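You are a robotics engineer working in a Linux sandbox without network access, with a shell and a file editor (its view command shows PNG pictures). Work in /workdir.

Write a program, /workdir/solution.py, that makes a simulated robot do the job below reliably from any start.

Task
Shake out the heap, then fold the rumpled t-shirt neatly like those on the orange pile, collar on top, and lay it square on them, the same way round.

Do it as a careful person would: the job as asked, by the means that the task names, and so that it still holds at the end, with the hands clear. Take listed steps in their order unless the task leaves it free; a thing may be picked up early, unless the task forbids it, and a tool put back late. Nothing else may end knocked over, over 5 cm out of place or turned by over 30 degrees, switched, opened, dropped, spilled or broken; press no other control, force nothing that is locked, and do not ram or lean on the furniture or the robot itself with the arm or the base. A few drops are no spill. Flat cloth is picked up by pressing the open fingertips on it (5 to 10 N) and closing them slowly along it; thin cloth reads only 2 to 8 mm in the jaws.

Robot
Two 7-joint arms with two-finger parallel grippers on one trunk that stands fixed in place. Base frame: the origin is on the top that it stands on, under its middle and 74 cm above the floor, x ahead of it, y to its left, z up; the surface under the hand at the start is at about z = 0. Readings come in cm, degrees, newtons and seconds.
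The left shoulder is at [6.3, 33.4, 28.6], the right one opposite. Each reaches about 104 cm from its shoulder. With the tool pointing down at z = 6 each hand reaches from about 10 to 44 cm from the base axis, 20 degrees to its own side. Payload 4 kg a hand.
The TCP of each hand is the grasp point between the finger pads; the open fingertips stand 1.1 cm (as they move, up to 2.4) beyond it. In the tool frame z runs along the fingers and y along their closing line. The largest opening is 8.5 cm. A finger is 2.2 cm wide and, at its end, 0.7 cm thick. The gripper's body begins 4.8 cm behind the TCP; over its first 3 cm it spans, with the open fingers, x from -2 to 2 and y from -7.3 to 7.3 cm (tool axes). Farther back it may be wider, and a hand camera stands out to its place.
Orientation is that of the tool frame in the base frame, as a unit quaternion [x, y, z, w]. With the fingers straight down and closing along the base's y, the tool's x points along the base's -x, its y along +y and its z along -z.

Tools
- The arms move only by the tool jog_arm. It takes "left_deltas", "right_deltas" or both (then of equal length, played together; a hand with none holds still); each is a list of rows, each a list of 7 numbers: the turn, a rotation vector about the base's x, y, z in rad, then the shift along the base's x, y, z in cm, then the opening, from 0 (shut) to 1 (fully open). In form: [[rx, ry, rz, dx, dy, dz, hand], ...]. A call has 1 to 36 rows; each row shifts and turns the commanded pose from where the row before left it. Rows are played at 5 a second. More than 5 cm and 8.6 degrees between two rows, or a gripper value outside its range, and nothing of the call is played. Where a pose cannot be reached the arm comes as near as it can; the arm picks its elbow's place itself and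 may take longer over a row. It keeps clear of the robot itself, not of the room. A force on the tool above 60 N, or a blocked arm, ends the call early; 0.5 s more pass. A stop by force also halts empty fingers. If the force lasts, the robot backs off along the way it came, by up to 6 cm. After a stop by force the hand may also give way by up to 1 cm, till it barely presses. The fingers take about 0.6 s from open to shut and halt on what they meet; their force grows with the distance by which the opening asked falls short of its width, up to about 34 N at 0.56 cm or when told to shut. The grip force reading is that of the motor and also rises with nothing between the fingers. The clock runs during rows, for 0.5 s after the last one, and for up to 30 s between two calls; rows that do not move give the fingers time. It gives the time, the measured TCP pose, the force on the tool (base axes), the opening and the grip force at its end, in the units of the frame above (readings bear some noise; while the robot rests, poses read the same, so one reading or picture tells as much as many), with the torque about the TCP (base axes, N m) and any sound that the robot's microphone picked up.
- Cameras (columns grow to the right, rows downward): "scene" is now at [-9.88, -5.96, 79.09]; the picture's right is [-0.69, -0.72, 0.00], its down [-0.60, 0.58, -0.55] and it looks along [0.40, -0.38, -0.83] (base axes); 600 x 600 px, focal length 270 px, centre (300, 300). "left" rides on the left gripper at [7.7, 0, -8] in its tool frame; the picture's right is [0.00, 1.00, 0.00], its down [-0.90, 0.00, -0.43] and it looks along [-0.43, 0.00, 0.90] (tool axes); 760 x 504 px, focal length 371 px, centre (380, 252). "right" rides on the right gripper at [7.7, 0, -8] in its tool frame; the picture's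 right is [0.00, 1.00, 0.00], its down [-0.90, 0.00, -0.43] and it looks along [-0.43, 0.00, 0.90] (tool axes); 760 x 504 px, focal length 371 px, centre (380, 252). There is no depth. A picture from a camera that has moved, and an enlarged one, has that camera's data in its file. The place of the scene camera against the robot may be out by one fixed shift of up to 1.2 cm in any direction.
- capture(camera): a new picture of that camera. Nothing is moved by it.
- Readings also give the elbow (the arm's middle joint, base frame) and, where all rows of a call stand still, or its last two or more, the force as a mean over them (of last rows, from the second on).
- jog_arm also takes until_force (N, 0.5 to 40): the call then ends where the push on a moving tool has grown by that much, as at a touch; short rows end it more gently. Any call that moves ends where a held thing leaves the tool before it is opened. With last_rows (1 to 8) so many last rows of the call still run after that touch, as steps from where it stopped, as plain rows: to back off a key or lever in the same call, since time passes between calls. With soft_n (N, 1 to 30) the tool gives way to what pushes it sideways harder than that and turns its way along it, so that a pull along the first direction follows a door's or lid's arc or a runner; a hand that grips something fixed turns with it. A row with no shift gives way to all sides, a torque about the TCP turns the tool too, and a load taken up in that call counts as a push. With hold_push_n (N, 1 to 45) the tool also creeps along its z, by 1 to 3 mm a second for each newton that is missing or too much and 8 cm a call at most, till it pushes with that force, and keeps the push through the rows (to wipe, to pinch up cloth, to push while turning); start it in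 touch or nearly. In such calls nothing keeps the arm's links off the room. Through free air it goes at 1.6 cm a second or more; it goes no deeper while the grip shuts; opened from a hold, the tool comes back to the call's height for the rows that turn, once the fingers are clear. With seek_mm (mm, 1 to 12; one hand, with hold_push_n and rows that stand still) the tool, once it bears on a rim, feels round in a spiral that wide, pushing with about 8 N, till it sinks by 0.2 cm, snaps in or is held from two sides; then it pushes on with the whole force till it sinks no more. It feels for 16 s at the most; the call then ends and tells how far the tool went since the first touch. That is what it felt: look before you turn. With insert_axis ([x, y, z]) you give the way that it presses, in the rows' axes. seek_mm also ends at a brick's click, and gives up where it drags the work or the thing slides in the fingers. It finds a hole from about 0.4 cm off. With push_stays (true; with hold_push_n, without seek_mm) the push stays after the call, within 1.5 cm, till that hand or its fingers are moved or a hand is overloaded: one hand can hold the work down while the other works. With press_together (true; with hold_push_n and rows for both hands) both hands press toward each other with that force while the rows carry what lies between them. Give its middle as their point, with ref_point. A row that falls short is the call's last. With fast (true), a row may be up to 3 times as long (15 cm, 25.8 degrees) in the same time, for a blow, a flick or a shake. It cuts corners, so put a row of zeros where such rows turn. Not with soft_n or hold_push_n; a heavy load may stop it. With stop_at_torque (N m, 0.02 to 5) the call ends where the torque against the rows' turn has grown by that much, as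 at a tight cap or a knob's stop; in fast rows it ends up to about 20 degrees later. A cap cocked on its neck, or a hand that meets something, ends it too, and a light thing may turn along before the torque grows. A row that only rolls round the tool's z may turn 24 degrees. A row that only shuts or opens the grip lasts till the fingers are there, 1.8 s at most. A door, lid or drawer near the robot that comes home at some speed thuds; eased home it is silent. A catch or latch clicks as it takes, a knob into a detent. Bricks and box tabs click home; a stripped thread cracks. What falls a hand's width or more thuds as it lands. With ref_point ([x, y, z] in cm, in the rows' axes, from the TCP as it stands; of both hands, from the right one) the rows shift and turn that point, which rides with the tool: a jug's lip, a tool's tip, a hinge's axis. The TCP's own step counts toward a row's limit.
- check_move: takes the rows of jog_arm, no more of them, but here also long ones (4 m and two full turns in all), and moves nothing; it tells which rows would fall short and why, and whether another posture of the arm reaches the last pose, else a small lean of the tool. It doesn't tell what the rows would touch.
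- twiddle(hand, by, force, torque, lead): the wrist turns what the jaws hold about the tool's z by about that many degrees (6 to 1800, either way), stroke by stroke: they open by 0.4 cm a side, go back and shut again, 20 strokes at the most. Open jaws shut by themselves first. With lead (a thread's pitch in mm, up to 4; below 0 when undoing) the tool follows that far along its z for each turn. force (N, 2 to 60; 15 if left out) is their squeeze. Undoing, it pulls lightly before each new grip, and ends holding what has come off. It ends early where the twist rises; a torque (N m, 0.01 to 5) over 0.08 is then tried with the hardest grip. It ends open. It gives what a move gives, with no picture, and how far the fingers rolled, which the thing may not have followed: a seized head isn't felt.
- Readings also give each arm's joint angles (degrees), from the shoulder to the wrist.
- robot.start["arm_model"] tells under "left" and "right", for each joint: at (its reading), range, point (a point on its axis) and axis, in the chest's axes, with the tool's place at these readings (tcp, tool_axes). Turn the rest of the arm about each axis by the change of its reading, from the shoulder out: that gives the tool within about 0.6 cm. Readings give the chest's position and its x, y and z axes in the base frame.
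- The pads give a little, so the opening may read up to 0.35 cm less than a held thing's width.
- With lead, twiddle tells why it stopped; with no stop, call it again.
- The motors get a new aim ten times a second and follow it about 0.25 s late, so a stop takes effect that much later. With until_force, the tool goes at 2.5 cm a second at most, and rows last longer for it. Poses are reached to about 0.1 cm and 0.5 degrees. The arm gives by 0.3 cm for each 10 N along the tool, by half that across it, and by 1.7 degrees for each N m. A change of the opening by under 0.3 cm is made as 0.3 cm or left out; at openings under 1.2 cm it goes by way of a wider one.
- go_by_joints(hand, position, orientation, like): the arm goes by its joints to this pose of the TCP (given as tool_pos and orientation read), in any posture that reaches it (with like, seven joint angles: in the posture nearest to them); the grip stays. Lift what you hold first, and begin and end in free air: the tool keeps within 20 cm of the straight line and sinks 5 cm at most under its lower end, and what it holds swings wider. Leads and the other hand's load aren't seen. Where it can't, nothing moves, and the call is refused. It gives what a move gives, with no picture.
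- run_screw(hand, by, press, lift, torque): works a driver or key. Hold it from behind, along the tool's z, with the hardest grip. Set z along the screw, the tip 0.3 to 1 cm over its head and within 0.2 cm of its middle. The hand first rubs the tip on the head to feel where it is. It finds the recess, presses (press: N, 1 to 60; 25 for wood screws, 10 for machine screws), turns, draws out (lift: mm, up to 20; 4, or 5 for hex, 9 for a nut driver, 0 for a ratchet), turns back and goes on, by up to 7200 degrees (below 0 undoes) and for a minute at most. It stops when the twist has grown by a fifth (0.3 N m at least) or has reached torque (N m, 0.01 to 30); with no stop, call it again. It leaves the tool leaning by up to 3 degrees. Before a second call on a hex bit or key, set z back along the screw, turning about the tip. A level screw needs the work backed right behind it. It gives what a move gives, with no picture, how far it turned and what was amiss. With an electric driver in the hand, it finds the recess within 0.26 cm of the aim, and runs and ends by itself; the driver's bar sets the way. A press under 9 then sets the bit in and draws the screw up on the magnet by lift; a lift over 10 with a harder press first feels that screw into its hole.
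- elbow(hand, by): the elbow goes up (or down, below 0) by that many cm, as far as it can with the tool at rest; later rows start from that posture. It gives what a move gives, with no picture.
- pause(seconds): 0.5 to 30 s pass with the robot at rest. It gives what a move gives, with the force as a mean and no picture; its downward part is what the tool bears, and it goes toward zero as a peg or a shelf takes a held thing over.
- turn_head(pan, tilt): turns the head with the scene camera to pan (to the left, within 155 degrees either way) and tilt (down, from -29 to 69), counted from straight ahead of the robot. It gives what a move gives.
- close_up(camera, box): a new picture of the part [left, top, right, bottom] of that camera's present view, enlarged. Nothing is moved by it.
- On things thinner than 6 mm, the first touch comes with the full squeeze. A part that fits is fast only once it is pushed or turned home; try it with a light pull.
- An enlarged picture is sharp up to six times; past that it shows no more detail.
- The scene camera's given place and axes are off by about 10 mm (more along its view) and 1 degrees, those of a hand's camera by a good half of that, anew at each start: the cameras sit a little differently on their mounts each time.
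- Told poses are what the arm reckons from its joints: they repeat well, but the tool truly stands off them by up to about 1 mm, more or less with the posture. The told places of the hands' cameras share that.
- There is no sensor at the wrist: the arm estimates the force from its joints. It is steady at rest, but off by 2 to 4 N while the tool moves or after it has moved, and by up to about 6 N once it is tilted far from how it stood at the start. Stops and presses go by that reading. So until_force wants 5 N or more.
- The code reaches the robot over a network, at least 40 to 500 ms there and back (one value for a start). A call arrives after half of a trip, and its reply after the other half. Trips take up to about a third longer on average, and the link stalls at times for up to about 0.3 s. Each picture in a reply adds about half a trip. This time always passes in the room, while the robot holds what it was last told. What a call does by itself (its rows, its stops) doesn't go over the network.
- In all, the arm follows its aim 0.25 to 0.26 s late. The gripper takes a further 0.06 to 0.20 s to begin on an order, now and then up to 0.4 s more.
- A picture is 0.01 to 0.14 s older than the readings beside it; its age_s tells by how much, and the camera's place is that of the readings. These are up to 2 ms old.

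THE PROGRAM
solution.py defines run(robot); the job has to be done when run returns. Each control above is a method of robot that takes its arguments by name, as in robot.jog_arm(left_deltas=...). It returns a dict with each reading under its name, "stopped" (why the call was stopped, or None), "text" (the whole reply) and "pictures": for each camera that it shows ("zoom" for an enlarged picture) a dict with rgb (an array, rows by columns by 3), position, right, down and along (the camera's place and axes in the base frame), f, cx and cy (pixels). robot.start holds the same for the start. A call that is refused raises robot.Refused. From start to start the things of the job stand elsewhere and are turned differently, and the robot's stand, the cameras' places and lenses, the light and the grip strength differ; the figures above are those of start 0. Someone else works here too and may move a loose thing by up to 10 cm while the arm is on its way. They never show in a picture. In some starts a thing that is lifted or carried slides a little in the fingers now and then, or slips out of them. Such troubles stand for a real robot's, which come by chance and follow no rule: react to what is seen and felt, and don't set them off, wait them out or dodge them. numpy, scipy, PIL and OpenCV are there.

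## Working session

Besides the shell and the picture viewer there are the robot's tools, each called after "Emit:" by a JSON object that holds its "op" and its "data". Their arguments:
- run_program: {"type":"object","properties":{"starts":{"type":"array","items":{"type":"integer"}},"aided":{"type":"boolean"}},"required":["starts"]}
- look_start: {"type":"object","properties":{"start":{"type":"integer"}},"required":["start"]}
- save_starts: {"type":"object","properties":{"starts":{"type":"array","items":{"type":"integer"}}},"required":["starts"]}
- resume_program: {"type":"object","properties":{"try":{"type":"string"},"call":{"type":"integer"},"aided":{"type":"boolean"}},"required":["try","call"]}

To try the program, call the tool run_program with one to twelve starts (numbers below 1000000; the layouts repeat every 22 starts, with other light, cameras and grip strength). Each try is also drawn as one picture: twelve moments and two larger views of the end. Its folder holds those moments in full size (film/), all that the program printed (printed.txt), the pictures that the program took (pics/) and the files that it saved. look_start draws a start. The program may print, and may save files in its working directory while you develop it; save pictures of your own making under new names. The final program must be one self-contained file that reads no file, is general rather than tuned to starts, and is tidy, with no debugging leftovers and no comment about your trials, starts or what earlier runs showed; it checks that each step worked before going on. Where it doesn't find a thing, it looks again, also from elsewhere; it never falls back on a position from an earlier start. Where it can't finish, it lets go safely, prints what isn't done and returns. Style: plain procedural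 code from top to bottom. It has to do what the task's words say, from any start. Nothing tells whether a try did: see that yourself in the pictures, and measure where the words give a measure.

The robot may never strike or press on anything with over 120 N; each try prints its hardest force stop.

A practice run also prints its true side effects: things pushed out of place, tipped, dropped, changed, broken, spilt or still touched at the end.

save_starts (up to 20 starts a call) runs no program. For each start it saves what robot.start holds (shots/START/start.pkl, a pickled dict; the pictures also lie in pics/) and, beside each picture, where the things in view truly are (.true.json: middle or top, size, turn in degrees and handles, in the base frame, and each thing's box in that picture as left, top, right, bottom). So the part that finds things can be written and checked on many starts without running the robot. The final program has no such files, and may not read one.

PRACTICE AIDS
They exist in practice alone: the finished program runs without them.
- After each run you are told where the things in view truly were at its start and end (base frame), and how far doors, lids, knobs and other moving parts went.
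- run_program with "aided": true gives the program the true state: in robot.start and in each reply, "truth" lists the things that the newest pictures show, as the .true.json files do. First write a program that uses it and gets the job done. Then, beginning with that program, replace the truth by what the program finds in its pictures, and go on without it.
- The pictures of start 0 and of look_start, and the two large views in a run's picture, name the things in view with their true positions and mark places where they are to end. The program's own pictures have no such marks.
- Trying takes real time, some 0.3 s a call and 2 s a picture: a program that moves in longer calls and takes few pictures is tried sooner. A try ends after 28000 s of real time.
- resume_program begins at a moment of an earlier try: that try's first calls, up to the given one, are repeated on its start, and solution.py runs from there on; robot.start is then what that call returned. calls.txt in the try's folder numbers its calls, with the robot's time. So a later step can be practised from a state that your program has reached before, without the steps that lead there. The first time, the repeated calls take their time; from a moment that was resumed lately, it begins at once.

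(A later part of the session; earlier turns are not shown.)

```bash
cd /workdir; cat src/60*.py src/70*.py src/75*.py
```

```text
# ---------------------------------------------------------------- the pile and the free table

def common_view(pics, middle, size, z):
    """The plan view in which cloth is only what every picture that sees the place shows as cloth."""
    views = [plan_view(pic, middle, size, z) for pic in pics]
    seen = np.sum([view.seen for view in views], 0)
    cloth = np.sum([view.cloth for view in views], 0)
    back, end = wall_distances(views[0].xy)
    on_table = (back > 0) & (end > 0) & (back < TABLE_WIDTH + 5)
    return SimpleNamespace(xy=views[0].xy, seen=seen > 0, cloth=on_table & (cloth > 0.8 * seen))


def solid(mask):
    return np.any(blobs(mask) + [mask], 0)


def printed(view, blob):
    """The white print within a patch of cloth."""
    inner = cv2.erode(blob.astype(np.uint8), disc(1.0)) > 0
    return inner & view.seen & (redness(view.rgb) < 0.3) & (view.rgb.mean(2) > np.median(view.rgb[blob].mean(1)))


def box_of(view, blob):
    """The frame (x along the longer sides) and the size of the box round a patch, and how well it fills it."""
    blob = cv2.morphologyEx(blob.astype(np.uint8), cv2.MORPH_OPEN, disc(1.0)) > 0
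    middle, size, turn = cv2.minAreaRect(view.xy[blob].astype(np.float32))
    frame = np.array([*middle, turn + 90 * (size[1] > size[0])])
    return frame, np.array(sorted(size)[::-1]), blob.sum() * PIXEL ** 2 / np.prod(size)


def table_room(xy):
    """How far points are from the table's edges, from what stands on it and from what that hides of it."""
    xy, eye = np.asarray(xy)[..., :2], known.scene["position"]
    back, end = wall_distances(xy)
    rooms = [back, end, TABLE_WIDTH - back, known.room[2] + 32 - end, xy[..., 0] + 2, pile_distance(xy)]
    for post in [known.chest, *known.shoulder.values()]:
        shadow = (post[:2] - eye[:2]) * post[2] / (eye[2] - post[2])
        along = np.clip((xy - post[:2]) @ shadow / (shadow @ shadow), 0, 1)
        rooms.append(length(xy - post[:2] - along[..., None] * shadow) - 5.5)
    return np.minimum.reduce(rooms)


def map_reach():
    """For each hand, the most room that it can have with its fingertips at each point of a grid over the table."""
    grid = np.stack(np.meshgrid(np.arange(-20, 92, 4.0), np.arange(-88, 92, 4.0), np.arange(0, 80, 20.0),
                                indexing="ij"), -1)
    back, end = wall_distances(grid)
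    known.reach = {}
    for hand in HANDS:
        near = (np.minimum(back, end) > -3) & (back < TABLE_WIDTH + 15) & (length(grid - known.shoulder[hand]) < 95)
        points = grid[near]
        heading = angle(points - known.shoulder[hand])
        best = np.full(len(points), -6.0)
        for tilt, way in [(0, 0)] + [(t, w) for t in (25, 50, 75) for w in (0, -50, 50, -100, 100, 180)]:
            for roll in (0, -70, 70, -140, 140):
                rows = np.flatnonzero((best < 4 - 0.025 * tilt) & (tilt < 30 + 1.5 * points[:, 2]))
                poses = np.c_[points[rows], heading[rows] + roll, tilt * unit(heading[rows] + way), 0 * rows]
                poses[:, :3] = hand_point(poses)
                best[rows] = np.maximum(best[rows], np.minimum(clearance(hand, poses), 4.5) - 0.025 * tilt)
        known.reach[hand] = np.full(grid.shape[:3], -6.0)
        known.reach[hand][near] = best


def reach_cost(hand, points):
    cells = (np.asarray(points) - [-20, -88, 0]) / [4, 4, 20]
    return strain(map_coordinates(known.reach[hand], np.moveaxis(cells, -1, 0), order=1, mode="nearest") - 0.5)


def pair_cost(left, right):
    """The cost of the two hands running through these points: for their reach, and for coming near each other."""
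    part = np.array([1.0, 0.75, 0.5])[:, None]
    arms = [known.shoulder[h][:2] + part * (p[..., None, :2] - known.shoulder[h][:2]) for h, p in zip(HANDS, (left, right))]
    gap = length(arms[0][..., :, None, :] - arms[1][..., None, :, :]).min((-1, -2))
    crossing = 0.15 * np.maximum(20 - gap, 0) ** 2 + 0.3 * np.maximum(right[..., 1] - left[..., 1], 0)
    return reach_cost("left", left).max(-1) + reach_cost("right", right).max(-1) + crossing.max(-1)


def covered(outline):
    """Points a few cm apart that cover the polygon."""
    outline = np.array(outline, float)
    rim = np.vstack([between([a, b], int(length(b - a) / 6) + 1) for a, b in zip(outline, np.roll(outline, -1, 0))])
    return np.vstack([rim] + [rim.mean(0) + part * (rim[::n] - rim.mean(0)) for part, n in ((0.7, 2), (0.35, 4))])


def best_frames(lying, reach, count=1, margin=3.0, apart=5.0):
    """(cost, frame) of the best places for a motion that leaves cloth within the outline; reach gives its own cost."""
    lying = np.asarray(lying, float)
    spots = np.stack(np.meshgrid(np.arange(-20, 90, 2.0), np.arange(-80, 80, 2.0)), -1).reshape(-1, 2)
    spots = spots[table_room(spots) > 4]
    frames = np.c_[np.repeat(spots, 36, 0), np.tile(np.arange(0, 360, 10), len(spots))]
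    frames[:, :2] = placed(-lying.mean(0, keepdims=True), frames)[:, 0]
    room = table_room(placed(lying, frames)).min(1)
    frames = frames[room > min(room.max(), margin) - 9]
    cost = reach(frames)
    kept = np.argsort(cost)[:4000]
    frames, room = frames[kept], table_room(placed(covered(lying), frames[kept]))
    cost = cost[kept] + 0.25 * np.maximum(margin - room.min(1), 0) ** 2 + np.maximum(-room, 0).sum(1)
    cost -= 0.05 * room.min(1)
    middles, best = placed(lying.mean(0, keepdims=True), frames)[:, 0], []
    for _ in range(count):
        k = cost.argmin()
        best.append((cost[k], frames[k]))
        cost[length(middles - middles[k]) + abs(wrap(frames[:, 2] - frames[k, 2])) / 4 < apart] = np.inf
    return best


def resting_poses(hand, beside, spots=()):
    """Poses well clear of the other arm at the poses beside, which hide few of the spots."""
    poses = np.array([[*at(known.shoulder[hand][:2] + out * unit(heading), z), heading + roll, *(tilt * unit(heading)),
                       PINCH_OPENING]
                      for out, z, tilt in ((30, 22, 0), (40, 22, 0), (34, 36, 0), (52, 45, 45), (24, 42, 0), (50, 72, 75))
                      for heading in range(-100, 101, 10) for roll in (-80, 0, 80)])
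    room = np.min([clearance(hand, poses, other) for other in arm_shape(OTHER[hand], beside)[0]], 0)
    cost = strain(room - 1) + 0.15 * duration(np.stack([0 * poses + known.pose[hand], poses], 1))
    cost += 0.1 * np.maximum(20 - SIGNS[hand] * poses[:, 1], 0)
    if len(spots):
        balls = arm_shape(hand, poses)[0] - known.scene["position"]
        along = balls @ normed(spots - known.scene["position"]).T
        cost += 120 * (length(balls)[..., None] ** 2 - along ** 2 < (RADII[:, None] + 1) ** 2).any(1).mean(1)
    return best_poses(poses, cost)


def make_way(hand, path):
    """Take the other hand, if it is free, out of the way of this hand's path."""
    other, path = OTHER[hand], np.vstack([path[0], between(path, 2)])
    beside = clearance(hand, path, present_shape(other))
    if known.pose[other][6] and (beside < np.minimum(clearance(hand, path), 6)).any():
        travel(*({other: pose} for pose in resting_poses(other, np.vstack([known.pose[hand], path]))))


def look_down(target, size, z, hands=HANDS, distance=42):
    """A plan view round the target from whichever of the free hands can look down on it best."""
    target = at(target, z)
    hand = min(hands, key=lambda h: reach_cost(h, target[None] + 30 * UP)[0] + 0.05 * length(target - known.pose[h][:3]))
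    other, asides = OTHER[hand], [{}]
    if other in hands and length(known.pose[other][:2] - target[:2]) < 0.5 * size + 10:
        above = [[*at(target, 30), angle(target - known.shoulder[hand]), 0, 0, FULL_OPENING]]
        asides = [{other: pose} for pose in resting_poses(other, above)[:3]] + asides
    travel(*({**aside, hand: pose} for aside in asides for pose in viewing_poses(hand, target, distance, aside)[:5 - len(asides)]))
    return plan_view(take_picture(hand), target, size, z)


def stand_back(middle, radius):
    """Take both arms out of the scene camera's sight of the table round the middle."""
    spots = at(middle[:2] + covered(radius * unit(np.arange(0, 360, 45))), 0)
    spots = spots[table_room(spots) > 0]
    rights = resting_poses("right", [[36, 55, 22, 35, 0, 0, 0]], spots)
    lefts = resting_poses("left", rights[0], spots)
    travel(*({"left": left, "right": right} for left, right in zip(lefts, rights)))


def watch(middle, size, z):
    """A plan view round the middle from the scene camera, with both arms out of its sight."""
    stand_back(middle, 0.4 * size)
    return plan_view(scene_picture(at(middle[:2] + 0.5 * size * unit(np.arange(0, 360, 30)), z)), middle, size, z)


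def print_height(pics, middle):
    """The height at which the pictures agree best on what lies round the middle."""
    heights, agreement = np.arange(0.6, 10, 0.2), []
    for z in heights:
        views = [plan_view(pic, middle, 14, z) for pic in pics]
        greys = [redness(view.rgb).ravel() for view in views if view.seen.mean() > 0.9]
        agreement.append(np.corrcoef(greys).mean() if len(greys) > 1 else 0)
    return heights[np.argmax(agreement)]


def measure_pile(view, heap):
    """Note the pile's frame (x toward its collar) and size from a plan view at the height of its top."""
    own = length(view.xy - view.xy.mean((0, 1))) < length(view.xy - heap) + 4
    found = blobs(cv2.morphologyEx(solid(view.cloth & own).astype(np.uint8), cv2.MORPH_OPEN, disc(3)), 250)
    if not found or not printed(view, found[0]).any():
        raise Failed("the pile was not seen")
    known.pile, known.pile_size, _ = box_of(view, found[0])
    if within(view.xy[printed(view, found[0])], known.pile)[:, 0].mean() > 0:
        known.pile[2] += 180
    log('pile',known.pile,known.pile_size); dbg(view,'pile',found[0])


def find_pile_and_heap(pics):
    """Tell the pile from the heap, measure the pile from above, and give the heap's middle."""
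    view = common_view(pics, (30, 0), 170, 3.0)
    cores = blobs(cv2.morphologyEx(solid(view.cloth).astype(np.uint8), cv2.MORPH_OPEN, disc(4)), 120)
    if len(cores) < 2:
        raise Failed("the pile and the heap were not both seen")
    cores = sorted(cores[:2], key=lambda blob: -box_of(view, blob)[2] * blob.sum() ** 0.25)
    pile, heap = (view.xy[blob].mean(0) for blob in cores)
    close = look_down(pile, 44, 4.0).pic
    known.pile_top = print_height([close] + pics, pile)
    measure_pile(plan_view(close, pile, 44, known.pile_top), heap)
    return heap


# ---------------------------------------------------------------- gripping and carrying cloth

INSET = 3.3  # cm from the cloth's edge to where the fingers meet in a pinch
CARRY = 6  # the number of points from a pinch to where the cloth hangs


def holds(hand):
    return known.pose[hand][6] == 0 and known.reading[hand + "_width"] > 0.1


def approach(paths, poses):
    """Bring the hands over the poses, with their elbows ready for the paths."""
    above = {}
    for hand, pose in poses.items():
        shifts = at(np.vstack([[0, 0], 4 * unit(np.arange(0, 360, 45))]), 8)
        options = changed(np.tile(pose, (len(shifts), 1)), shifts)
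        beside = other_shape(hand, {**poses, **above}) if len(poses) == 2 else None
        above[hand] = options[np.argmin(strain(clearance(hand, options, beside)) + 0.3 * length(shifts[:, :2]))]
        if len(poses) == 1:
            make_way(hand, np.vstack([above[hand], paths[hand]]))
    travel(above)
    ready_elbows(paths)


def release(hands, onward=(0, 0)):
    """Open the fingers, brush the held bit of cloth on by that much (for all hands or each), and take them out of it."""
    options = []
    for part, rise in ((1, 0.3), (1, 3), (0.5, 0.3), (0.5, 3), (0, 0.3), (0, 3)) if hands else ():
        paths = {}
        for hand, brush in zip(hands, np.broadcast_to(onward, (len(hands), 2))):
            _, across, along = tool_turn(known.pose[hand]).as_matrix()[0].T
            pose = changed(known.pose[hand], abs(across[2]) * PINCH_OPENING / 2 * UP, PINCH_OPENING)
            brushed = changed(pose, part * at(brush, 0))
            paths[hand] = [pose, pose, brushed, changed(brushed, 7 * normed(rise * UP - along))]
        options.append((min(path_clearance(paths), 0.5), paths))
    if options:
        play(max(options, key=lambda option: option[0])[1], 3.5)


def pinch(paths, outward, opening=PINCH_OPENING, thickness=0.6):
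    """Press the open fingertips on the cloth at the start of the paths and close them slowly along it.

    The inner finger stays where it is, while the outer one sweeps the cloth in to it. If a hand comes up empty,
    all let go again.
    """
    poses = {h: opened(paths[h][0], outward, opening)[0] for h in paths}
    approach(paths, poses)
    play({h: [changed(poses[h], z * UP) for z in (thickness + 3, thickness)] for h in paths})
    parts = np.r_[0, 0, 0, 0, np.linspace(0, 1, 8), 1, 1]
    play({h: [changed(known.pose[h], k * at(paths[h][0, :2] - poses[h][:2], 0), (1 - k) * opening) for k in parts]
          for h in paths}, hold_push_n=8)
    log('PINCH',[known.reading[h+'_width'] for h in paths])
    if not all(holds(hand) for hand in paths):
        snap('missed',25)
        release(paths)
        raise Missed("the fingers shut on nothing")


def follow(paths, step=4.8, **options):
    """Play the paths of hands that hold cloth."""
    done = play({h: changed(path, opening=0) for h, path in paths.items()}, step, **options)
    if not all(holds(hand) for hand in paths):
        raise Failed("the shirt slipped from the fingers")
    if not done and known.reading["stopped"]:
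        raise Failed("a hand was held up with the shirt in it")


def settle(hands):
    follow({h: [known.pose[h]] * 4 for h in hands})


def shake(hands, times=1):
    """Shake the hanging shirt with quick strokes down and up."""
    follow({h: [changed(known.pose[h], -drop * UP) for drop in (11, 11, 0, 0) * times] for h in hands}, 14, fast=True)


def stretch(most):
    """Draw the hands apart, step by step, until the cloth between them is taut. Gives the span that it has then."""
    least_pull = 2.0
    while True:
        apart = fingertips("left") - fingertips("right")
        pull = np.subtract(known.reading["right_force"], known.reading["left_force"]) @ normed(apart) / 2
        log('  stretch',round(length(apart),1),round(pull,1))
        if pull > least_pull + 2.5:
            return length(apart) - 3
        least_pull = np.clip(pull, 0, least_pull)
        wider = {h: [changed(known.pose[h], 1.3 * sign * normed(apart))] * 2 for h, sign in SIGNS.items()}
        wider = {h: path[:1] for h, path in wider.items() if path_clearance({h: path}) > 0}
        if length(apart) > most - 1.3 or not wider:
            return length(apart)
        follow(wider)
        if length(fingertips("left") - fingertips("right")) < length(apart) + 0.5:
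            return length(apart)


def plan_carry(starts, ends, outward=None, slack=15, turn=None):
    """(cost, paths) to lift cloth at the starts, carry it to the first of the ends, and go on through the others."""
    here, there = np.array(list(starts.values())), np.array([ends[h][0] for h in starts])
    if turn is None:
        before, after = (wrap(angle(p["left"] - p["right"]) - 90) for p in (starts, {h: ends[h][0] for h in ends}))
        turn = after - before
    spin = Rotation.from_rotvec(np.radians(turn) * UP)
    parts, rises = np.array([0, 0, 0, 0.3, 0.65, 1]), np.array([0, 0.15, 0.55, 0.9, 1, 1])
    offsets = here - here.mean(0), spin.inv().apply(there - there.mean(0))
    points = np.array([here.mean(0) + k * (there - here).mean(0)
                       + Rotation.from_rotvec(np.radians(k[0] * turn) * UP).apply((1 - k) * offsets[0] + k * offsets[1])
                       for k in np.c_[parts, parts, rises]])
    points = {h: np.vstack([points[:, i], ends[h][1:]]) for i, h in enumerate(starts)}
    return plan_strokes(points, outward, slack, np.r_[parts, np.ones(len(next(iter(ends.values()))) - 1)] * turn)


def carry(paths, step=4.8):
    """Lift the cloth along the first part of the paths. Gives the rest of them."""
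    for start, end in ((1, 3), (3, CARRY)):
        follow({h: path[start:end] for h, path in paths.items()}, step)
        ready_elbows({h: path[end - 1:] for h, path in paths.items()})
    return {h: path[CARRY - 1:] for h, path in paths.items()}


# ---------------------------------------------------------------- the shirt's shape
# In the shirt's own frame the hem lies along x and the collar toward y.

HALF_OUTLINE = np.array([[17.7, 0], [17.6, 29.6], [21, 27.6], [27, 36.3], [17.3, 43.8], [6, 47.2], [0, 45.8]])
OUTLINE = np.vstack([HALF_OUTLINE, HALF_OUTLINE[-2::-1] * [-1, 1]])
SIDE_CORNERS = HALF_OUTLINE[[0, 3]]  # the hem's corner and the sleeve's tip
SIDE_GRIPS = SIDE_CORNERS + [[-INSET, 2], [-INSET, 0]]
HALF_WIDTH, SHIRT_LENGTH = 10.6, 46.5  # with both sides folded


def area(mask):
    return mask.sum() * PIXEL ** 2


def signed_distance(mask):
    """How far (cm) each pixel lies outside the mask; below 0 inside."""
    return PIXEL * (distance_transform_edt(~mask) - distance_transform_edt(mask))


SHAPE = signed_distance(cv2.fillPoly(np.zeros((320, 320), np.uint8),
                                     [np.round((OUTLINE + [40, 16]) / PIXEL).astype(np.int32)], 1) > 0)


def off_shirt(points):
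    """How far points of the shirt's frame lie outside its outline."""
    return map_coordinates(SHAPE, np.moveaxis((points + [40, 16]) / PIXEL, -1, 0)[::-1], order=1, mode="nearest")


def read(view, image, xy):
    """The values of an image of the plan view's size at the points."""
    return map_coordinates(image.astype(float), np.moveaxis((xy - view.xy[0, 0]) / PIXEL, -1, 0)[::-1], order=1, mode="nearest")


def shirt_view(view):
    """The plan view with the pile taken out of it, and with the shirt's patch and the seen part of its rim."""
    eye = view.pic["position"]
    on_top = eye[:2] + (view.xy - eye[:2]) * (eye[2] - known.pile_top) / (eye[2] - view.z)
    view.seen &= np.minimum(pile_distance(view.xy), pile_distance(on_top)) > 1.2
    cloth = view.cloth & view.seen & (np.minimum(*wall_distances(view.xy)) > -8)
    view.shirt = [*blobs(cv2.morphologyEx(cloth.astype(np.uint8), cv2.MORPH_CLOSE, disc(0.8)), 60), cloth & False][0]
    view.bare = view.seen & ~view.shirt
    view.rim = view.xy[view.shirt & (signed_distance(view.bare) < 1.5 * PIXEL)]
    return view


def beyond_fold(points, fold):
    """How far points lie beyond a fold, which is [heading, distance from the shirt's middle]."""
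    return (points - [0, 25]) @ unit(fold[0]) - fold[1]


def folded_over(points, fold):
    return points - 2 * np.maximum(beyond_fold(points, fold), 0)[..., None] * unit(fold[0])


def off_layers(points, fold):
    """How far points lie outside each of the two layers of the folded shirt."""
    beyond = beyond_fold(points, fold)
    return np.maximum([off_shirt(points), off_shirt(points - 2 * beyond[..., None] * unit(fold[0]))], beyond)


def radii(points, middle):
    """How far the points reach from the middle in each of 72 directions."""
    out = np.zeros(72)
    np.maximum.at(out, np.round(angle(points - middle) / 5).astype(int) % 72, length(points - middle))
    return out


def fit_sheet(view):
    """(misfit in cm, frame, fold) of the once folded shirt that matches the patch best."""
    grid, edge = square((0, 25), 80, 1.0).reshape(-1, 2), between(np.vstack([OUTLINE, OUTLINE[:1]]), 6)
    middle = view.xy[view.shirt].mean(0)
    turned = np.array([np.roll(radii(view.xy[view.shirt], middle), -k) for k in range(72)])
    guesses = []
    for fold in [(heading, distance) for heading in range(0, 360, 10) for distance in range(0, 22, 3)]:
        body = grid[off_layers(grid, fold).min(0) < 0]
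        errors = abs(turned - radii(body, body.mean(0))).mean(1)
        frame = np.array([*middle, 5.0 * errors.argmin()])
        guesses.append((errors.min(), *placed(-body.mean(0, keepdims=True), frame)[0], frame[2], *fold))
    to_bare, to_cloth, rim = signed_distance(view.bare), signed_distance(view.shirt), view.rim[::4]

    def misfit(x):
        model = placed(folded_over(edge, x[3:]), x[:3])
        uncovered = np.clip(read(view, to_cloth, model), 0, np.maximum(2 - 4 * read(view, to_bare, model), 0))
        return np.r_[off_layers(within(rim, x[:3]), x[3:]).min(0) / len(rim) ** 0.5, uncovered / len(edge) ** 0.5]

    best = min((least_squares(misfit, guess[1:], loss="soft_l1", f_scale=0.1, x_scale=[1, 1, 2, 3, 1], max_nfev=20)
                for guess in sorted(guesses)[:14]), key=lambda fit: length(fit.fun))
    return length(best.fun), best.x[:3], best.x[3:]


def outermost(view, guess, way, radius):
    """The point of the shirt's rim near the guess that lies farthest that way; the guess itself where the rim is hidden."""
    near = view.rim[length(view.rim - guess) < radius]
    return near[np.argmax(near @ way)] if view.seen[length(view.xy - guess) < 2.5].all() and len(near) else guess


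def free_sides(view):
    """(grips, outward heading) for each side of the spread shirt whose hem corner and sleeve lie free."""
    misfit, frame, fold = fit_sheet(view)
    log('sheet',round(misfit,2),fold,'area',area(view.shirt))
    dbg(view,'sheet',view.shirt,lines=[placed(folded_over(between(np.vstack([OUTLINE,OUTLINE[:1]]),10),fold),frame)])
    for side in (1, -1) if misfit < 1.4 else ():
        beyond = beyond_fold(SIDE_CORNERS * [side, 1], fold)
        layer = int(beyond.sum() > 0)
        corners, grips = (folded_over(points * [side, 1], fold) for points in (SIDE_CORNERS, SIDE_GRIPS))
        free = (abs(beyond) < 5) | ((off_layers(grips, fold)[1 - layer] > 1.5) & ((beyond > 0) == layer))
        hem, sleeve = placed(corners, frame)
        along = normed(sleeve - hem)
        outward = unit(angle(along) + 90 * side * (2 * layer - 1))
        hem = outermost(view, outermost(view, hem, 0.6 * outward - along, 5) + 2 * along, outward, 1.2)
        edges = np.array([hem, outermost(view, sleeve, outward + 0.3 * along, 5)])
        if free.all() and pile_distance(edges).min() > 1.5 and view.shirt[length(view.xy - edges[1] + outward) < 2].any():
            yield edges - INSET * outward, angle(outward)


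def facing_side(hem, sleeve):
    """1 if the print faces to the right of the line from the hem's corner to the sleeve that the shirt hangs by, else -1."""
    along = normed(SIDE_GRIPS[1] - SIDE_GRIPS[0])
    chest = within(square((0, 33), 28), np.array([*SIDE_GRIPS[0], angle(along)]))
    points = hem + chest[..., :1] * normed(sleeve - hem) - chest[..., 1:] * UP
    view = view_of(scene_picture(points[::110, ::110].reshape(-1, 3)), points)
    closed = solid(cv2.morphologyEx(view.cloth.astype(np.uint8), cv2.MORPH_CLOSE, disc(0.8)) > 0)
    log('front: cloth',area(closed),'seen',area(view.seen),'print',area(printed(view,closed))); keep('front',view.rgb); _pickle.dump((view,hem,sleeve,DEV.shirt),open(f'front_{DEV.n:03d}.pkl','wb'))
    if area(closed) < 250:
        raise Failed("the shirt does not hang open")
    camera_on_right = unit(angle(sleeve - hem) - 90) @ (known.scene["position"] - hem)[:2] > 0
    return 1 if camera_on_right == (area(printed(view, closed)) > 4) else -1


def crease_frame(view, frame, side):
    """The frame, moved and turned so that the shirt's straight edge lies at x = side * HALF_WIDTH; None if none is seen."""
    for band in (6, 3):
        rim = within(view.rim, frame) - [side * HALF_WIDTH, 0]
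        rim = rim[(abs(rim[:, 0]) < band) & (abs(rim[:, 1] - 22.5) < 19)][::3]
        if len(rim) < 20 or np.ptp(rim[:, 1]) < 18:
            return None
        slope, offset = theilslopes(rim[:, 0], rim[:, 1], method="joint")[:2]
        frame = np.array([*placed([[offset, 0]], frame)[0], frame[2] - np.degrees(np.arctan(slope))])
    return frame


def open_side(view, frame, side):
    """The frame of the once folded shirt, and in it the grips at the hem's corner and the sleeve of its open side."""
    log('FRAME z',frame)
    planned, frame = frame, crease_frame(view, frame, side)
    dbg(view,'z',view.shirt,lines=[placed(ONCE_FOLDED*[side,1],planned if frame is None else frame)])
    if frame is None:
        raise Failed("the first fold has no straight edge")
    rim = within(view.rim, frame) * [-side, 1]
    corner = rim[np.argmax(rim @ [0.6, -0.8])]
    hem = rim[np.argmax(rim[:, 0] - 3 * abs(rim[:, 1] - corner[1] - 2))]
    sleeve = rim[np.argmax(rim @ [0.96, 0.28] - 3 * np.maximum(hem[1] + 24 - rim[:, 1], 0))]
    grips = (np.array([hem, sleeve]) - [INSET, 0]) * [-side, 1]
    shift = [0, grips[0, 1] - SIDE_GRIPS[0, 1]]
    log('! open',within(frame[:2],planned),wrap(frame[2]-planned[2]).round(),hem,sleeve)
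    return np.array([*placed([shift], frame)[0], frame[2]]), grips - shift


def reach_along(points, xs):
    """How far the points reach along y at each of the xs."""
    return np.array([points[abs(points[:, 0] - x) < 1.2, 1].max() for x in xs])


def measure_strip(view, frame):
    """The frame of the shirt with both sides folded, its half width, its hem's place at the grips, and where to halve it."""
    log('FRAME strip',frame); dbg(view,'strip',view.shirt,lines=[placed(STRIP,frame)])
    edges = [crease_frame(view, frame, side) for side in (1, -1)]
    if any(edge is None for edge in edges):
        raise Failed("the strip has no straight sides")
    ends = np.array([placed([[side * HALF_WIDTH, 0], [side * HALF_WIDTH, 45]], edge) for side, edge in zip((1, -1), edges)])
    frame = np.array([*ends[:, 0].mean(0), angle(ends[:, 1].mean(0) - ends[:, 0].mean(0)) - 90])
    widths, points = length(ends[0] - ends[1]), within(view.xy[view.shirt], frame)
    across = np.linspace(-1, 1, 7) * (widths.min() / 2 - END_INSET)
    hem, shoulders = -reach_along(points * [1, -1], across), reach_along(points, across)
    log('! strip',widths,'out',np.ptp(points[:,0]).round(1),'hem',hem,'shoulders',shoulders)
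    return frame, widths[0] / 2, hem[[-1, 0]], (np.sort(hem)[1] + np.median(shoulders) - 1) / 2


def measure_packet(view, frame):
    """The frame at the middle of the folded shirt, its width and length, and its open end's place at the grips."""
    log('FRAME packet',frame)
    if not view.shirt.any():
        raise Failed("the folded shirt was not seen")
    box, size, fill = box_of(view, view.shirt)
    quarters = round((frame[2] - box[2]) / 90)
    frame, size = box + [0, 0, 90 * quarters], np.roll(size, quarters)
    end = reach_along(within(view.xy[view.shirt], frame), end_grips(size[0] / 2, 0)[:, 0])
    log('! packet',size,round(fill,2),end); dbg(view,'packet',view.shirt,lines=[placed(np.array([[1,1],[1,-1],[-1,-1],[-1,1]])*size/2,frame)])
    return frame, size, end
```

```bash
cd /workdir; cat src/80*.py src/99*.py dev/devtools.py dev/e6.py
```

```text
# ---------------------------------------------------------------- shaking the shirt out

def find_shirt():
    """A plan view of the shirt from the scene camera, starting where it was last put."""
    size = 84
    for _ in range(4):
        view = shirt_view(watch(known.shirt, size, 0.5))
        expected, known.shirt = known.shirt, view.xy[view.shirt].mean(0) if view.shirt.any() else known.shirt
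        if view.shirt.any() and size == 84 and length(known.shirt - expected) < 14:
            dbg(view,'shirt',view.shirt); log('shirt area',area(view.shirt))
            return view
        size = 84 if view.shirt.any() else 170
    raise Failed("the shirt was not seen")


def take_heap(heap):
    """Take the top of the heap in the hand that reaches it best, deeper each time that the fingers shut on nothing."""
    hand = min(HANDS, key=lambda h: reach_cost(h, at([heap, heap], [5, 40])).sum() + 0.02 * length(heap - known.shoulder[h][:2]))
    path = plan_strokes({hand: at([heap] * 3, [0, 20, 40])}, 0, 90)[1][hand]
    pose = changed(path[0], opening=4.5)
    approach({hand: changed(path, 5 * UP)}, {hand: changed(pose, 9 * UP)})
    for z in (6.5, 3):
        play({hand: [changed(pose, z * UP), changed(pose, z * UP, 0)]})
        if holds(hand):
            return hand
    pinch({hand: path}, pose[3] + 90)
    return hand


def take_corner(hand, view, corner):
    """Pinch a corner of the shirt."""
    points = view.xy[view.shirt]
    outward = normed(corner - points[length(points - corner) < 5].mean(0))
    pinch(plan_strokes({hand: at([corner - INSET * outward] * 3, [0, 15, 30])}, angle(outward), 30)[1], angle(outward))


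def take_far_corner(view, best_hand):
    """Pinch a corner that stands out, far from where the shirt was last held; best_hand does if it can. Gives the hand."""
    middle, rim = view.xy[view.shirt].mean(0), view.rim
    corners = rim[np.unique(np.argmax(rim @ unit(np.arange(0, 360, 15)).T, 0))]
    grips = at(corners - INSET * normed(corners - middle), 0)
    bluntness = np.array([area(view.shirt & (length(view.xy - corner) < 8)) for corner in corners])
    costs = 0.2 * bluntness - length(corners[:, None] - known.held).min(1) + np.random.default_rng().normal(0, 1, len(corners))
    hand, corner = np.unravel_index(np.argmin([costs + 0.5 * reach_cost(h, grips) + 8 * (h != best_hand) for h in HANDS]),
                                    (2, len(corners)))
    dbg(view,'apex',view.shirt,[corners[corner],*known.held])
    take_corner(HANDS[hand], view, corners[corner])
    return HANDS[hand]


def trail(hand, high, low, tail):
    """Lift the shirt high and shake it, then draw it down and along so that its lowest tip lies on the table."""
    run, now, other = high - low, fingertips(hand), OTHER[hand]
    own = np.array([[0, 0, high], [run / 2, 0, (high + low) / 2], [run, 0, low]])

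    def reach(frames):
        points = {hand: placed(own, frames), other: placed([[run - tail, 0, 0]] * 3, frames)}
        return (pair_cost(*(points[h][:, 2:] for h in HANDS)) + reach_cost(hand, points[hand]).max(1)
                + 0.02 * length(frames[:, :2] - now[:2]))

    frame = best_frames([[-3, -5], [run + 4, -8], [run + 4, 8], [-3, 5]], reach)[0][1]
    own, known.shirt = placed(own, frame), placed([[run / 2, 0]], frame)[0]
    log('trail frame',frame)
    points = np.vstack([between([now, at(now + 0.3 * (own[0] - now), max(now[2], 0.6 * high)), own[0]], 2), own[1:]])
    path = plan_strokes({hand: np.vstack([now, points])}, slack=120)[1][hand]
    make_way(hand, path)
    follow({hand: path[1:2]})
    ready_elbows({hand: path[2:]})
    follow({hand: path[2:5]})
    shake([hand])
    follow({hand: path[5:]})
    return placed([[run - tail, 0]], frame)[0]


def take_tip(hand, tip):
    """Pinch the tip of the tail that trails from the other hand, looking for it anew if that fails."""
    holder = fingertips(OTHER[hand])[:2]
    for tries_left in (2, 1, 0):
        view = shirt_view(look_down(tip, 70, 0.5, [hand], 46 - 4 * tries_left))
        if view.shirt.any():
            points = view.xy[view.shirt]
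            tip = points[np.argmax(points @ normed(tip - holder))]
            dbg(view,'tip',view.shirt,[tip,holder]); log('tip',tip)
            try:
                return take_corner(hand, view, tip)
            except Missed:
                pass
    raise Failed("the shirt's tip was not caught")


def by_hand(pair, first_hand):
    return dict(zip((first_hand, OTHER[first_hand]), pair))


def in_hands(pair, first_hand, frames):
    """Each hand's path of the pair, placed in the frames."""
    return by_hand([placed(points, frames) for points in pair], first_hand)


def rough_cost(pair, first_hand, frames):
    return pair_cost(**in_hands(pair, first_hand, frames))


def spread_points(side, span, drop=35):
    """The left and the right hand's paths that lay down a sheet which hangs from them; it comes to lie toward side * y."""
    way = (drop + 2.5, drop + 4), (drop + 2, drop - 1), (drop / 2 + 2, drop / 2 + 2.5), (1.5, 6), (0, 1)
    return np.array([[[sign * span / 2, side * y, z] for y, z in way] for sign in (1, -1)])


@remembered
def spread_places():
    """(cost, frame, side) of the places for spreading the shirt, the best first."""
    places = []
    for side in (1, -1):
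        def reach(frames):
            rim = placed([[x, side * y, 0] for x, y in ((-30, 0), (-15, 32), (0, 32), (15, 32), (30, 0))], frames)
            return (rough_cost(spread_points(side, 53), "left", frames)
                    + 0.3 * np.minimum(*(reach_cost(h, rim) for h in HANDS)).sum(1))

        lying = np.array([[-28, -1], [28, -1], [18, 35], [-18, 35]]) * [1, side]
        places += [(cost, frame, side) for cost, frame in best_frames(lying, reach, 2)]
    return sorted(places, key=lambda place: place[0])


def spread():
    """Stretch the shirt between the two hands, shake it out and lay it down."""
    starts, plans = {h: fingertips(h) for h in HANDS}, []
    for rough, frame, side in spread_places():
        ends = in_hands(np.hstack([spread_points(side, 36)[:, :1], spread_points(side, 53)]), "left", frame)
        plans.append((*plan_carry(starts, ends, slack=90), frame, side))
        log('spread',rough,frame,side,plans[-1][0])
        if plans[-1][0] < 60:
            break
    _, paths, frame, side = min(plans, key=lambda plan: plan[0])
    known.shirt = placed([[0, 15 * side]], frame)[0]
    paths = carry(paths)
    wider = at(unit(frame[2]), 0) * (stretch(58) - 53) / 2
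    paths = {h: changed(paths[h][1:], sign * wider) for h, sign in SIGNS.items()}
    follow({h: [path[0]] * 2 for h, path in paths.items()})
    shake(HANDS, 2)
    snap('hang')
    follow({h: path[1:] for h, path in paths.items()}, 4.0)
    known.held = np.array([fingertips(h)[:2] for h in HANDS])
    release(HANDS, 3 * unit(frame[2] + np.array([0, 180])))


def shake_out(hand):
    """With the shirt in one hand: find its lowest corner for the other hand, and spread it between them."""
    take_tip(OTHER[hand], trail(hand, 60, 26, 31))
    spread()


def open_heap(heap):
    """Pick up the heap and change over to one of its corners. Gives the hand that holds it then."""
    hand = take_heap(heap)
    take_tip(OTHER[hand], trail(hand, 42, 8, 28))
    release([hand])
    return OTHER[hand]


def let_go():
    """Let down what the hands hold, on the free table, and open them."""
    holding = [h for h in HANDS if holds(h) and fingertips(h)[2] > 9][:1]
    try:
        release([h for h in HANDS if not known.pose[h][6] and h not in holding])
        for hand in holding:
            trail(hand, max(fingertips(hand)[2], 30), 4, 0)
    except Failed as why:
        print(f"Letting go where the hands are: {why}.")
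    release([h for h in HANDS if not known.pose[h][6]])
    known.held = None if holding or known.held is None else known.shirt[None]


# ---------------------------------------------------------------- the job

def retried(step, *arguments):
    """Do a step, and again with a new look if the fingers missed the cloth."""
    for _ in range(2):
        try:
            return step(*arguments)
        except Missed as why:
            if not all(known.pose[h][6] for h in HANDS):
                raise
            print(f"Trying again: {why}.")
            log('FAILED',why,[f.name for f in _tb.extract_tb(_sys.exc_info()[2])][1:])
    return step(*arguments)


def hang_by_side():
    """Shake the shirt out until one side lies free, and hang it by that. Gives the hem's hand."""
    for _ in range(10):
        view = find_shirt()
        if known.held is None or area(view.shirt) < 600:
            dev_gate()
            shake_out(open_heap(known.shirt))
        else:
            hem_hand = take_side(free_sides(view))
            if hem_hand:
                return hem_hand
            dev_gate()
            shake_out(take_far_corner(view, OTHER[best_hold()[1]]))
    raise Failed("the shirt did not come open")


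def fold_and_stack():
    frame, side, ready = fold_first_side(retried(hang_by_side))
    for _ in range(3):
        if not ready:
            frame, side, ready = fold_first_side(retried(take_open_side, frame, side))
    if not ready:
        raise Failed("the shirt does not lie so that it can be folded")
    frame = retried(fold_second_side, frame, side)
    frame = retried(halve, frame)
    retried(stack, frame)
    check_stack()


def run(robot):
    begin(robot)
    shots = survey()
    map_reach()
    known.shirt, known.held = find_pile_and_heap([pic for _, pic in shots]), None
    for side in (1, -1):
        for hand in HANDS:
            laying_options(side, hand)
    spread_places()
    for _ in range(8):
        try:
            fold_and_stack()
            return
        except Failed as why:
            print(f"Starting over: {why}.")
            log('FAILED',why,[f.name for f in _tb.extract_tb(_sys.exc_info()[2])][1:])
            let_go()
    print("Not done: the shirt does not lie neatly folded on the pile.")
# practice-only wrapper: logs calls and the true state
import time as _time, pickle as _pickle, os as _os, traceback as _tb
np.set_printoptions(precision=1,suppress=True,linewidth=220)
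DEV=SimpleNamespace(f=open('log.txt','a'),t0=_time.time(),n=0,shirt=None,truth=None,k=0)
def log(*a): print(*a,file=DEV.f,flush=True)
def _note(r):
    if r.get('truth'):
        DEV.truth=r['truth']
        for t in r['truth']:
            if 'club' in t['name']: DEV.shirt=t
def own(i): return np.array(DEV.shirt['own_corners'][i])
def save_state():
    d={k:v for k,v in vars(known).items() if k not in('robot',)}
    _pickle.dump(d,open(f'state_{DEV.n}.pkl','wb')); log('## state saved at call',DEV.n)
def load_state(robot,path):
    vars(known).update(_pickle.load(open(path,'rb'))); known.robot=robot; DEV.n=int(path.split('_')[-1][:-4])
def keep(name,img):
    DEV.k+=1; cv2.imwrite(f'dbg_{DEV.n:03d}_{name}.png',np.ascontiguousarray(img[...,::-1]) if img.ndim==3 else img)
class Logged:
    def __init__(s,r): s.r=r; s.start=r.start; s.Refused=r.Refused; _note(r.start)
    def __getattr__(s,name):
        def f(**k):
            if _time.time()-DEV.t0>WALL: raise OutOfTime()
            t=_time.time(); r=getattr(s.r,name)(**k); _note(r); DEV.n+=1
            if 'left_tool_pos' in r:
                with open('calls.pkl','ab') as fh: _pickle.dump((name,k,{a:b for a,b in r.items() if a not in('pictures','truth')}),fh)
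            if 'left_tool_pos' in r:
                extra=[l[:230] for l in r['text'].split('\n') if not l.startswith(('left_','right_','chest','head','time','left joints','right joints','stop'))]
                rows=len(k.get('left_deltas',k.get('right_deltas',[])))
                o=' '.join(f"{h[0].upper()}{np.array(r[h+'_tool_pos'])} y{known.pose[h][3]:.0f} l{known.pose[h][4]:.0f},{known.pose[h][5]:.0f} w{r[h+'_width']} F{np.array(r[h+'_force'])}" for h in HANDS if h+'_deltas' in k or not rows)
                log(f"[{DEV.n} {name}{rows} t={r['time']} wall={_time.time()-t:.0f}/{_time.time()-DEV.t0:.0f}]",o,r['stopped'] or '',extra or '')
                for h in HANDS:
                    e=length(arm_shape(h,known.pose[h])[0][0][-4]-r[h+'_elbow'])
                    if e>10 and h+'_deltas' in k: log('      ELBOW',h,'off by',round(e),r[h+'_joint angles'])
                if DEV.shirt and DEV.shirt!=getattr(DEV,'last',None): DEV.last=t=DEV.shirt; log('      own',t['own_corners'],'neck',t['neck'],'open',t['lies_open'],'top',t['top_z'])
            else: log(f'[{DEV.n} {name} {k if name!="check_move" else r["text"]}]')
            return r
        return f
def dbg(view,name,blob=None,pts=(),lines=()):
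    im=view.rgb.copy(); im[~view.seen]//=2; labels=[]
    px=lambda p: tuple(np.round((np.asarray(p)[:2]-view.xy[0,0])/PIXEL).astype(int).tolist())
    if blob is not None: cv2.drawContours(im,cv2.findContours(blob.astype(np.uint8),cv2.RETR_EXTERNAL,cv2.CHAIN_APPROX_NONE)[0],-1,(255,255,0),1)
    for l in lines: cv2.polylines(im,[np.array([px(p) for p in l])],True,(0,255,0),1)
    for p in pts: cv2.circle(im,px(p),2,(0,255,0),-1)
    if DEV.shirt:
        for i,c in enumerate(DEV.shirt['own_corners']+[DEV.shirt['neck']]): cv2.circle(im,px(c),2,(0,0,255),-1); labels.append(('0123N'[i],px(c)))
    im=np.ascontiguousarray(np.rot90(im[::-1],1)); n=len(im)
    for t,(u,v) in labels: cv2.putText(im,t,(n-1-v,n-1-u),0,0.4,(0,255,255),1)
    keep(name,im)
    _pickle.dump((dict(view.pic),view.xy[len(view.xy)//2,len(view.xy)//2],len(view.xy)*PIXEL,view.z,DEV.shirt,{k:getattr(known,k,None) for k in('room','pile','pile_size','pile_top','pose','shoulder')}),open(f'view_{DEV.n:03d}_{name}.pkl','wb'))
def snap(name,r=38):
    m=np.mean([fingertips(h) for h in HANDS if not known.pose[h][6]],0); m[2]=max(m[2]-18,m[2]/2)
    keep(name,take_picture('scene',m+r*np.array([known.scene['right'],-known.scene['right']]))['rgb'])
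def start_no(): return int(_os.getcwd().split('start')[-1].split('_')[0])
def guarded(f):
    def g(robot):
        try: f(robot)
        except Exception: log(_tb.format_exc()); print(_tb.format_exc()[-300:])
    return g
import sys as _sys
class OutOfTime(Exception): pass
WALL,GATE=5300,2950
def dev_gate():
    if _time.time()-DEV.t0>GATE: raise OutOfTime()
_run=run
def run(robot):
    global SLANT
    SLANT=VARIANT.get(start_no()%22,0.12); log('! slant',SLANT)
    try: _run(Logged(robot))
    except OutOfTime: log('! out of wall time')
    except Exception: log(_tb.format_exc()); print(_tb.format_exc()[-300:])
VARIANT={1:0.12,2:0.25,3:0,5:0.12,6:0.25,7:0,9:0.12,13:0.25,17:0.12,20:0,0:0.25,8:0.12}
```

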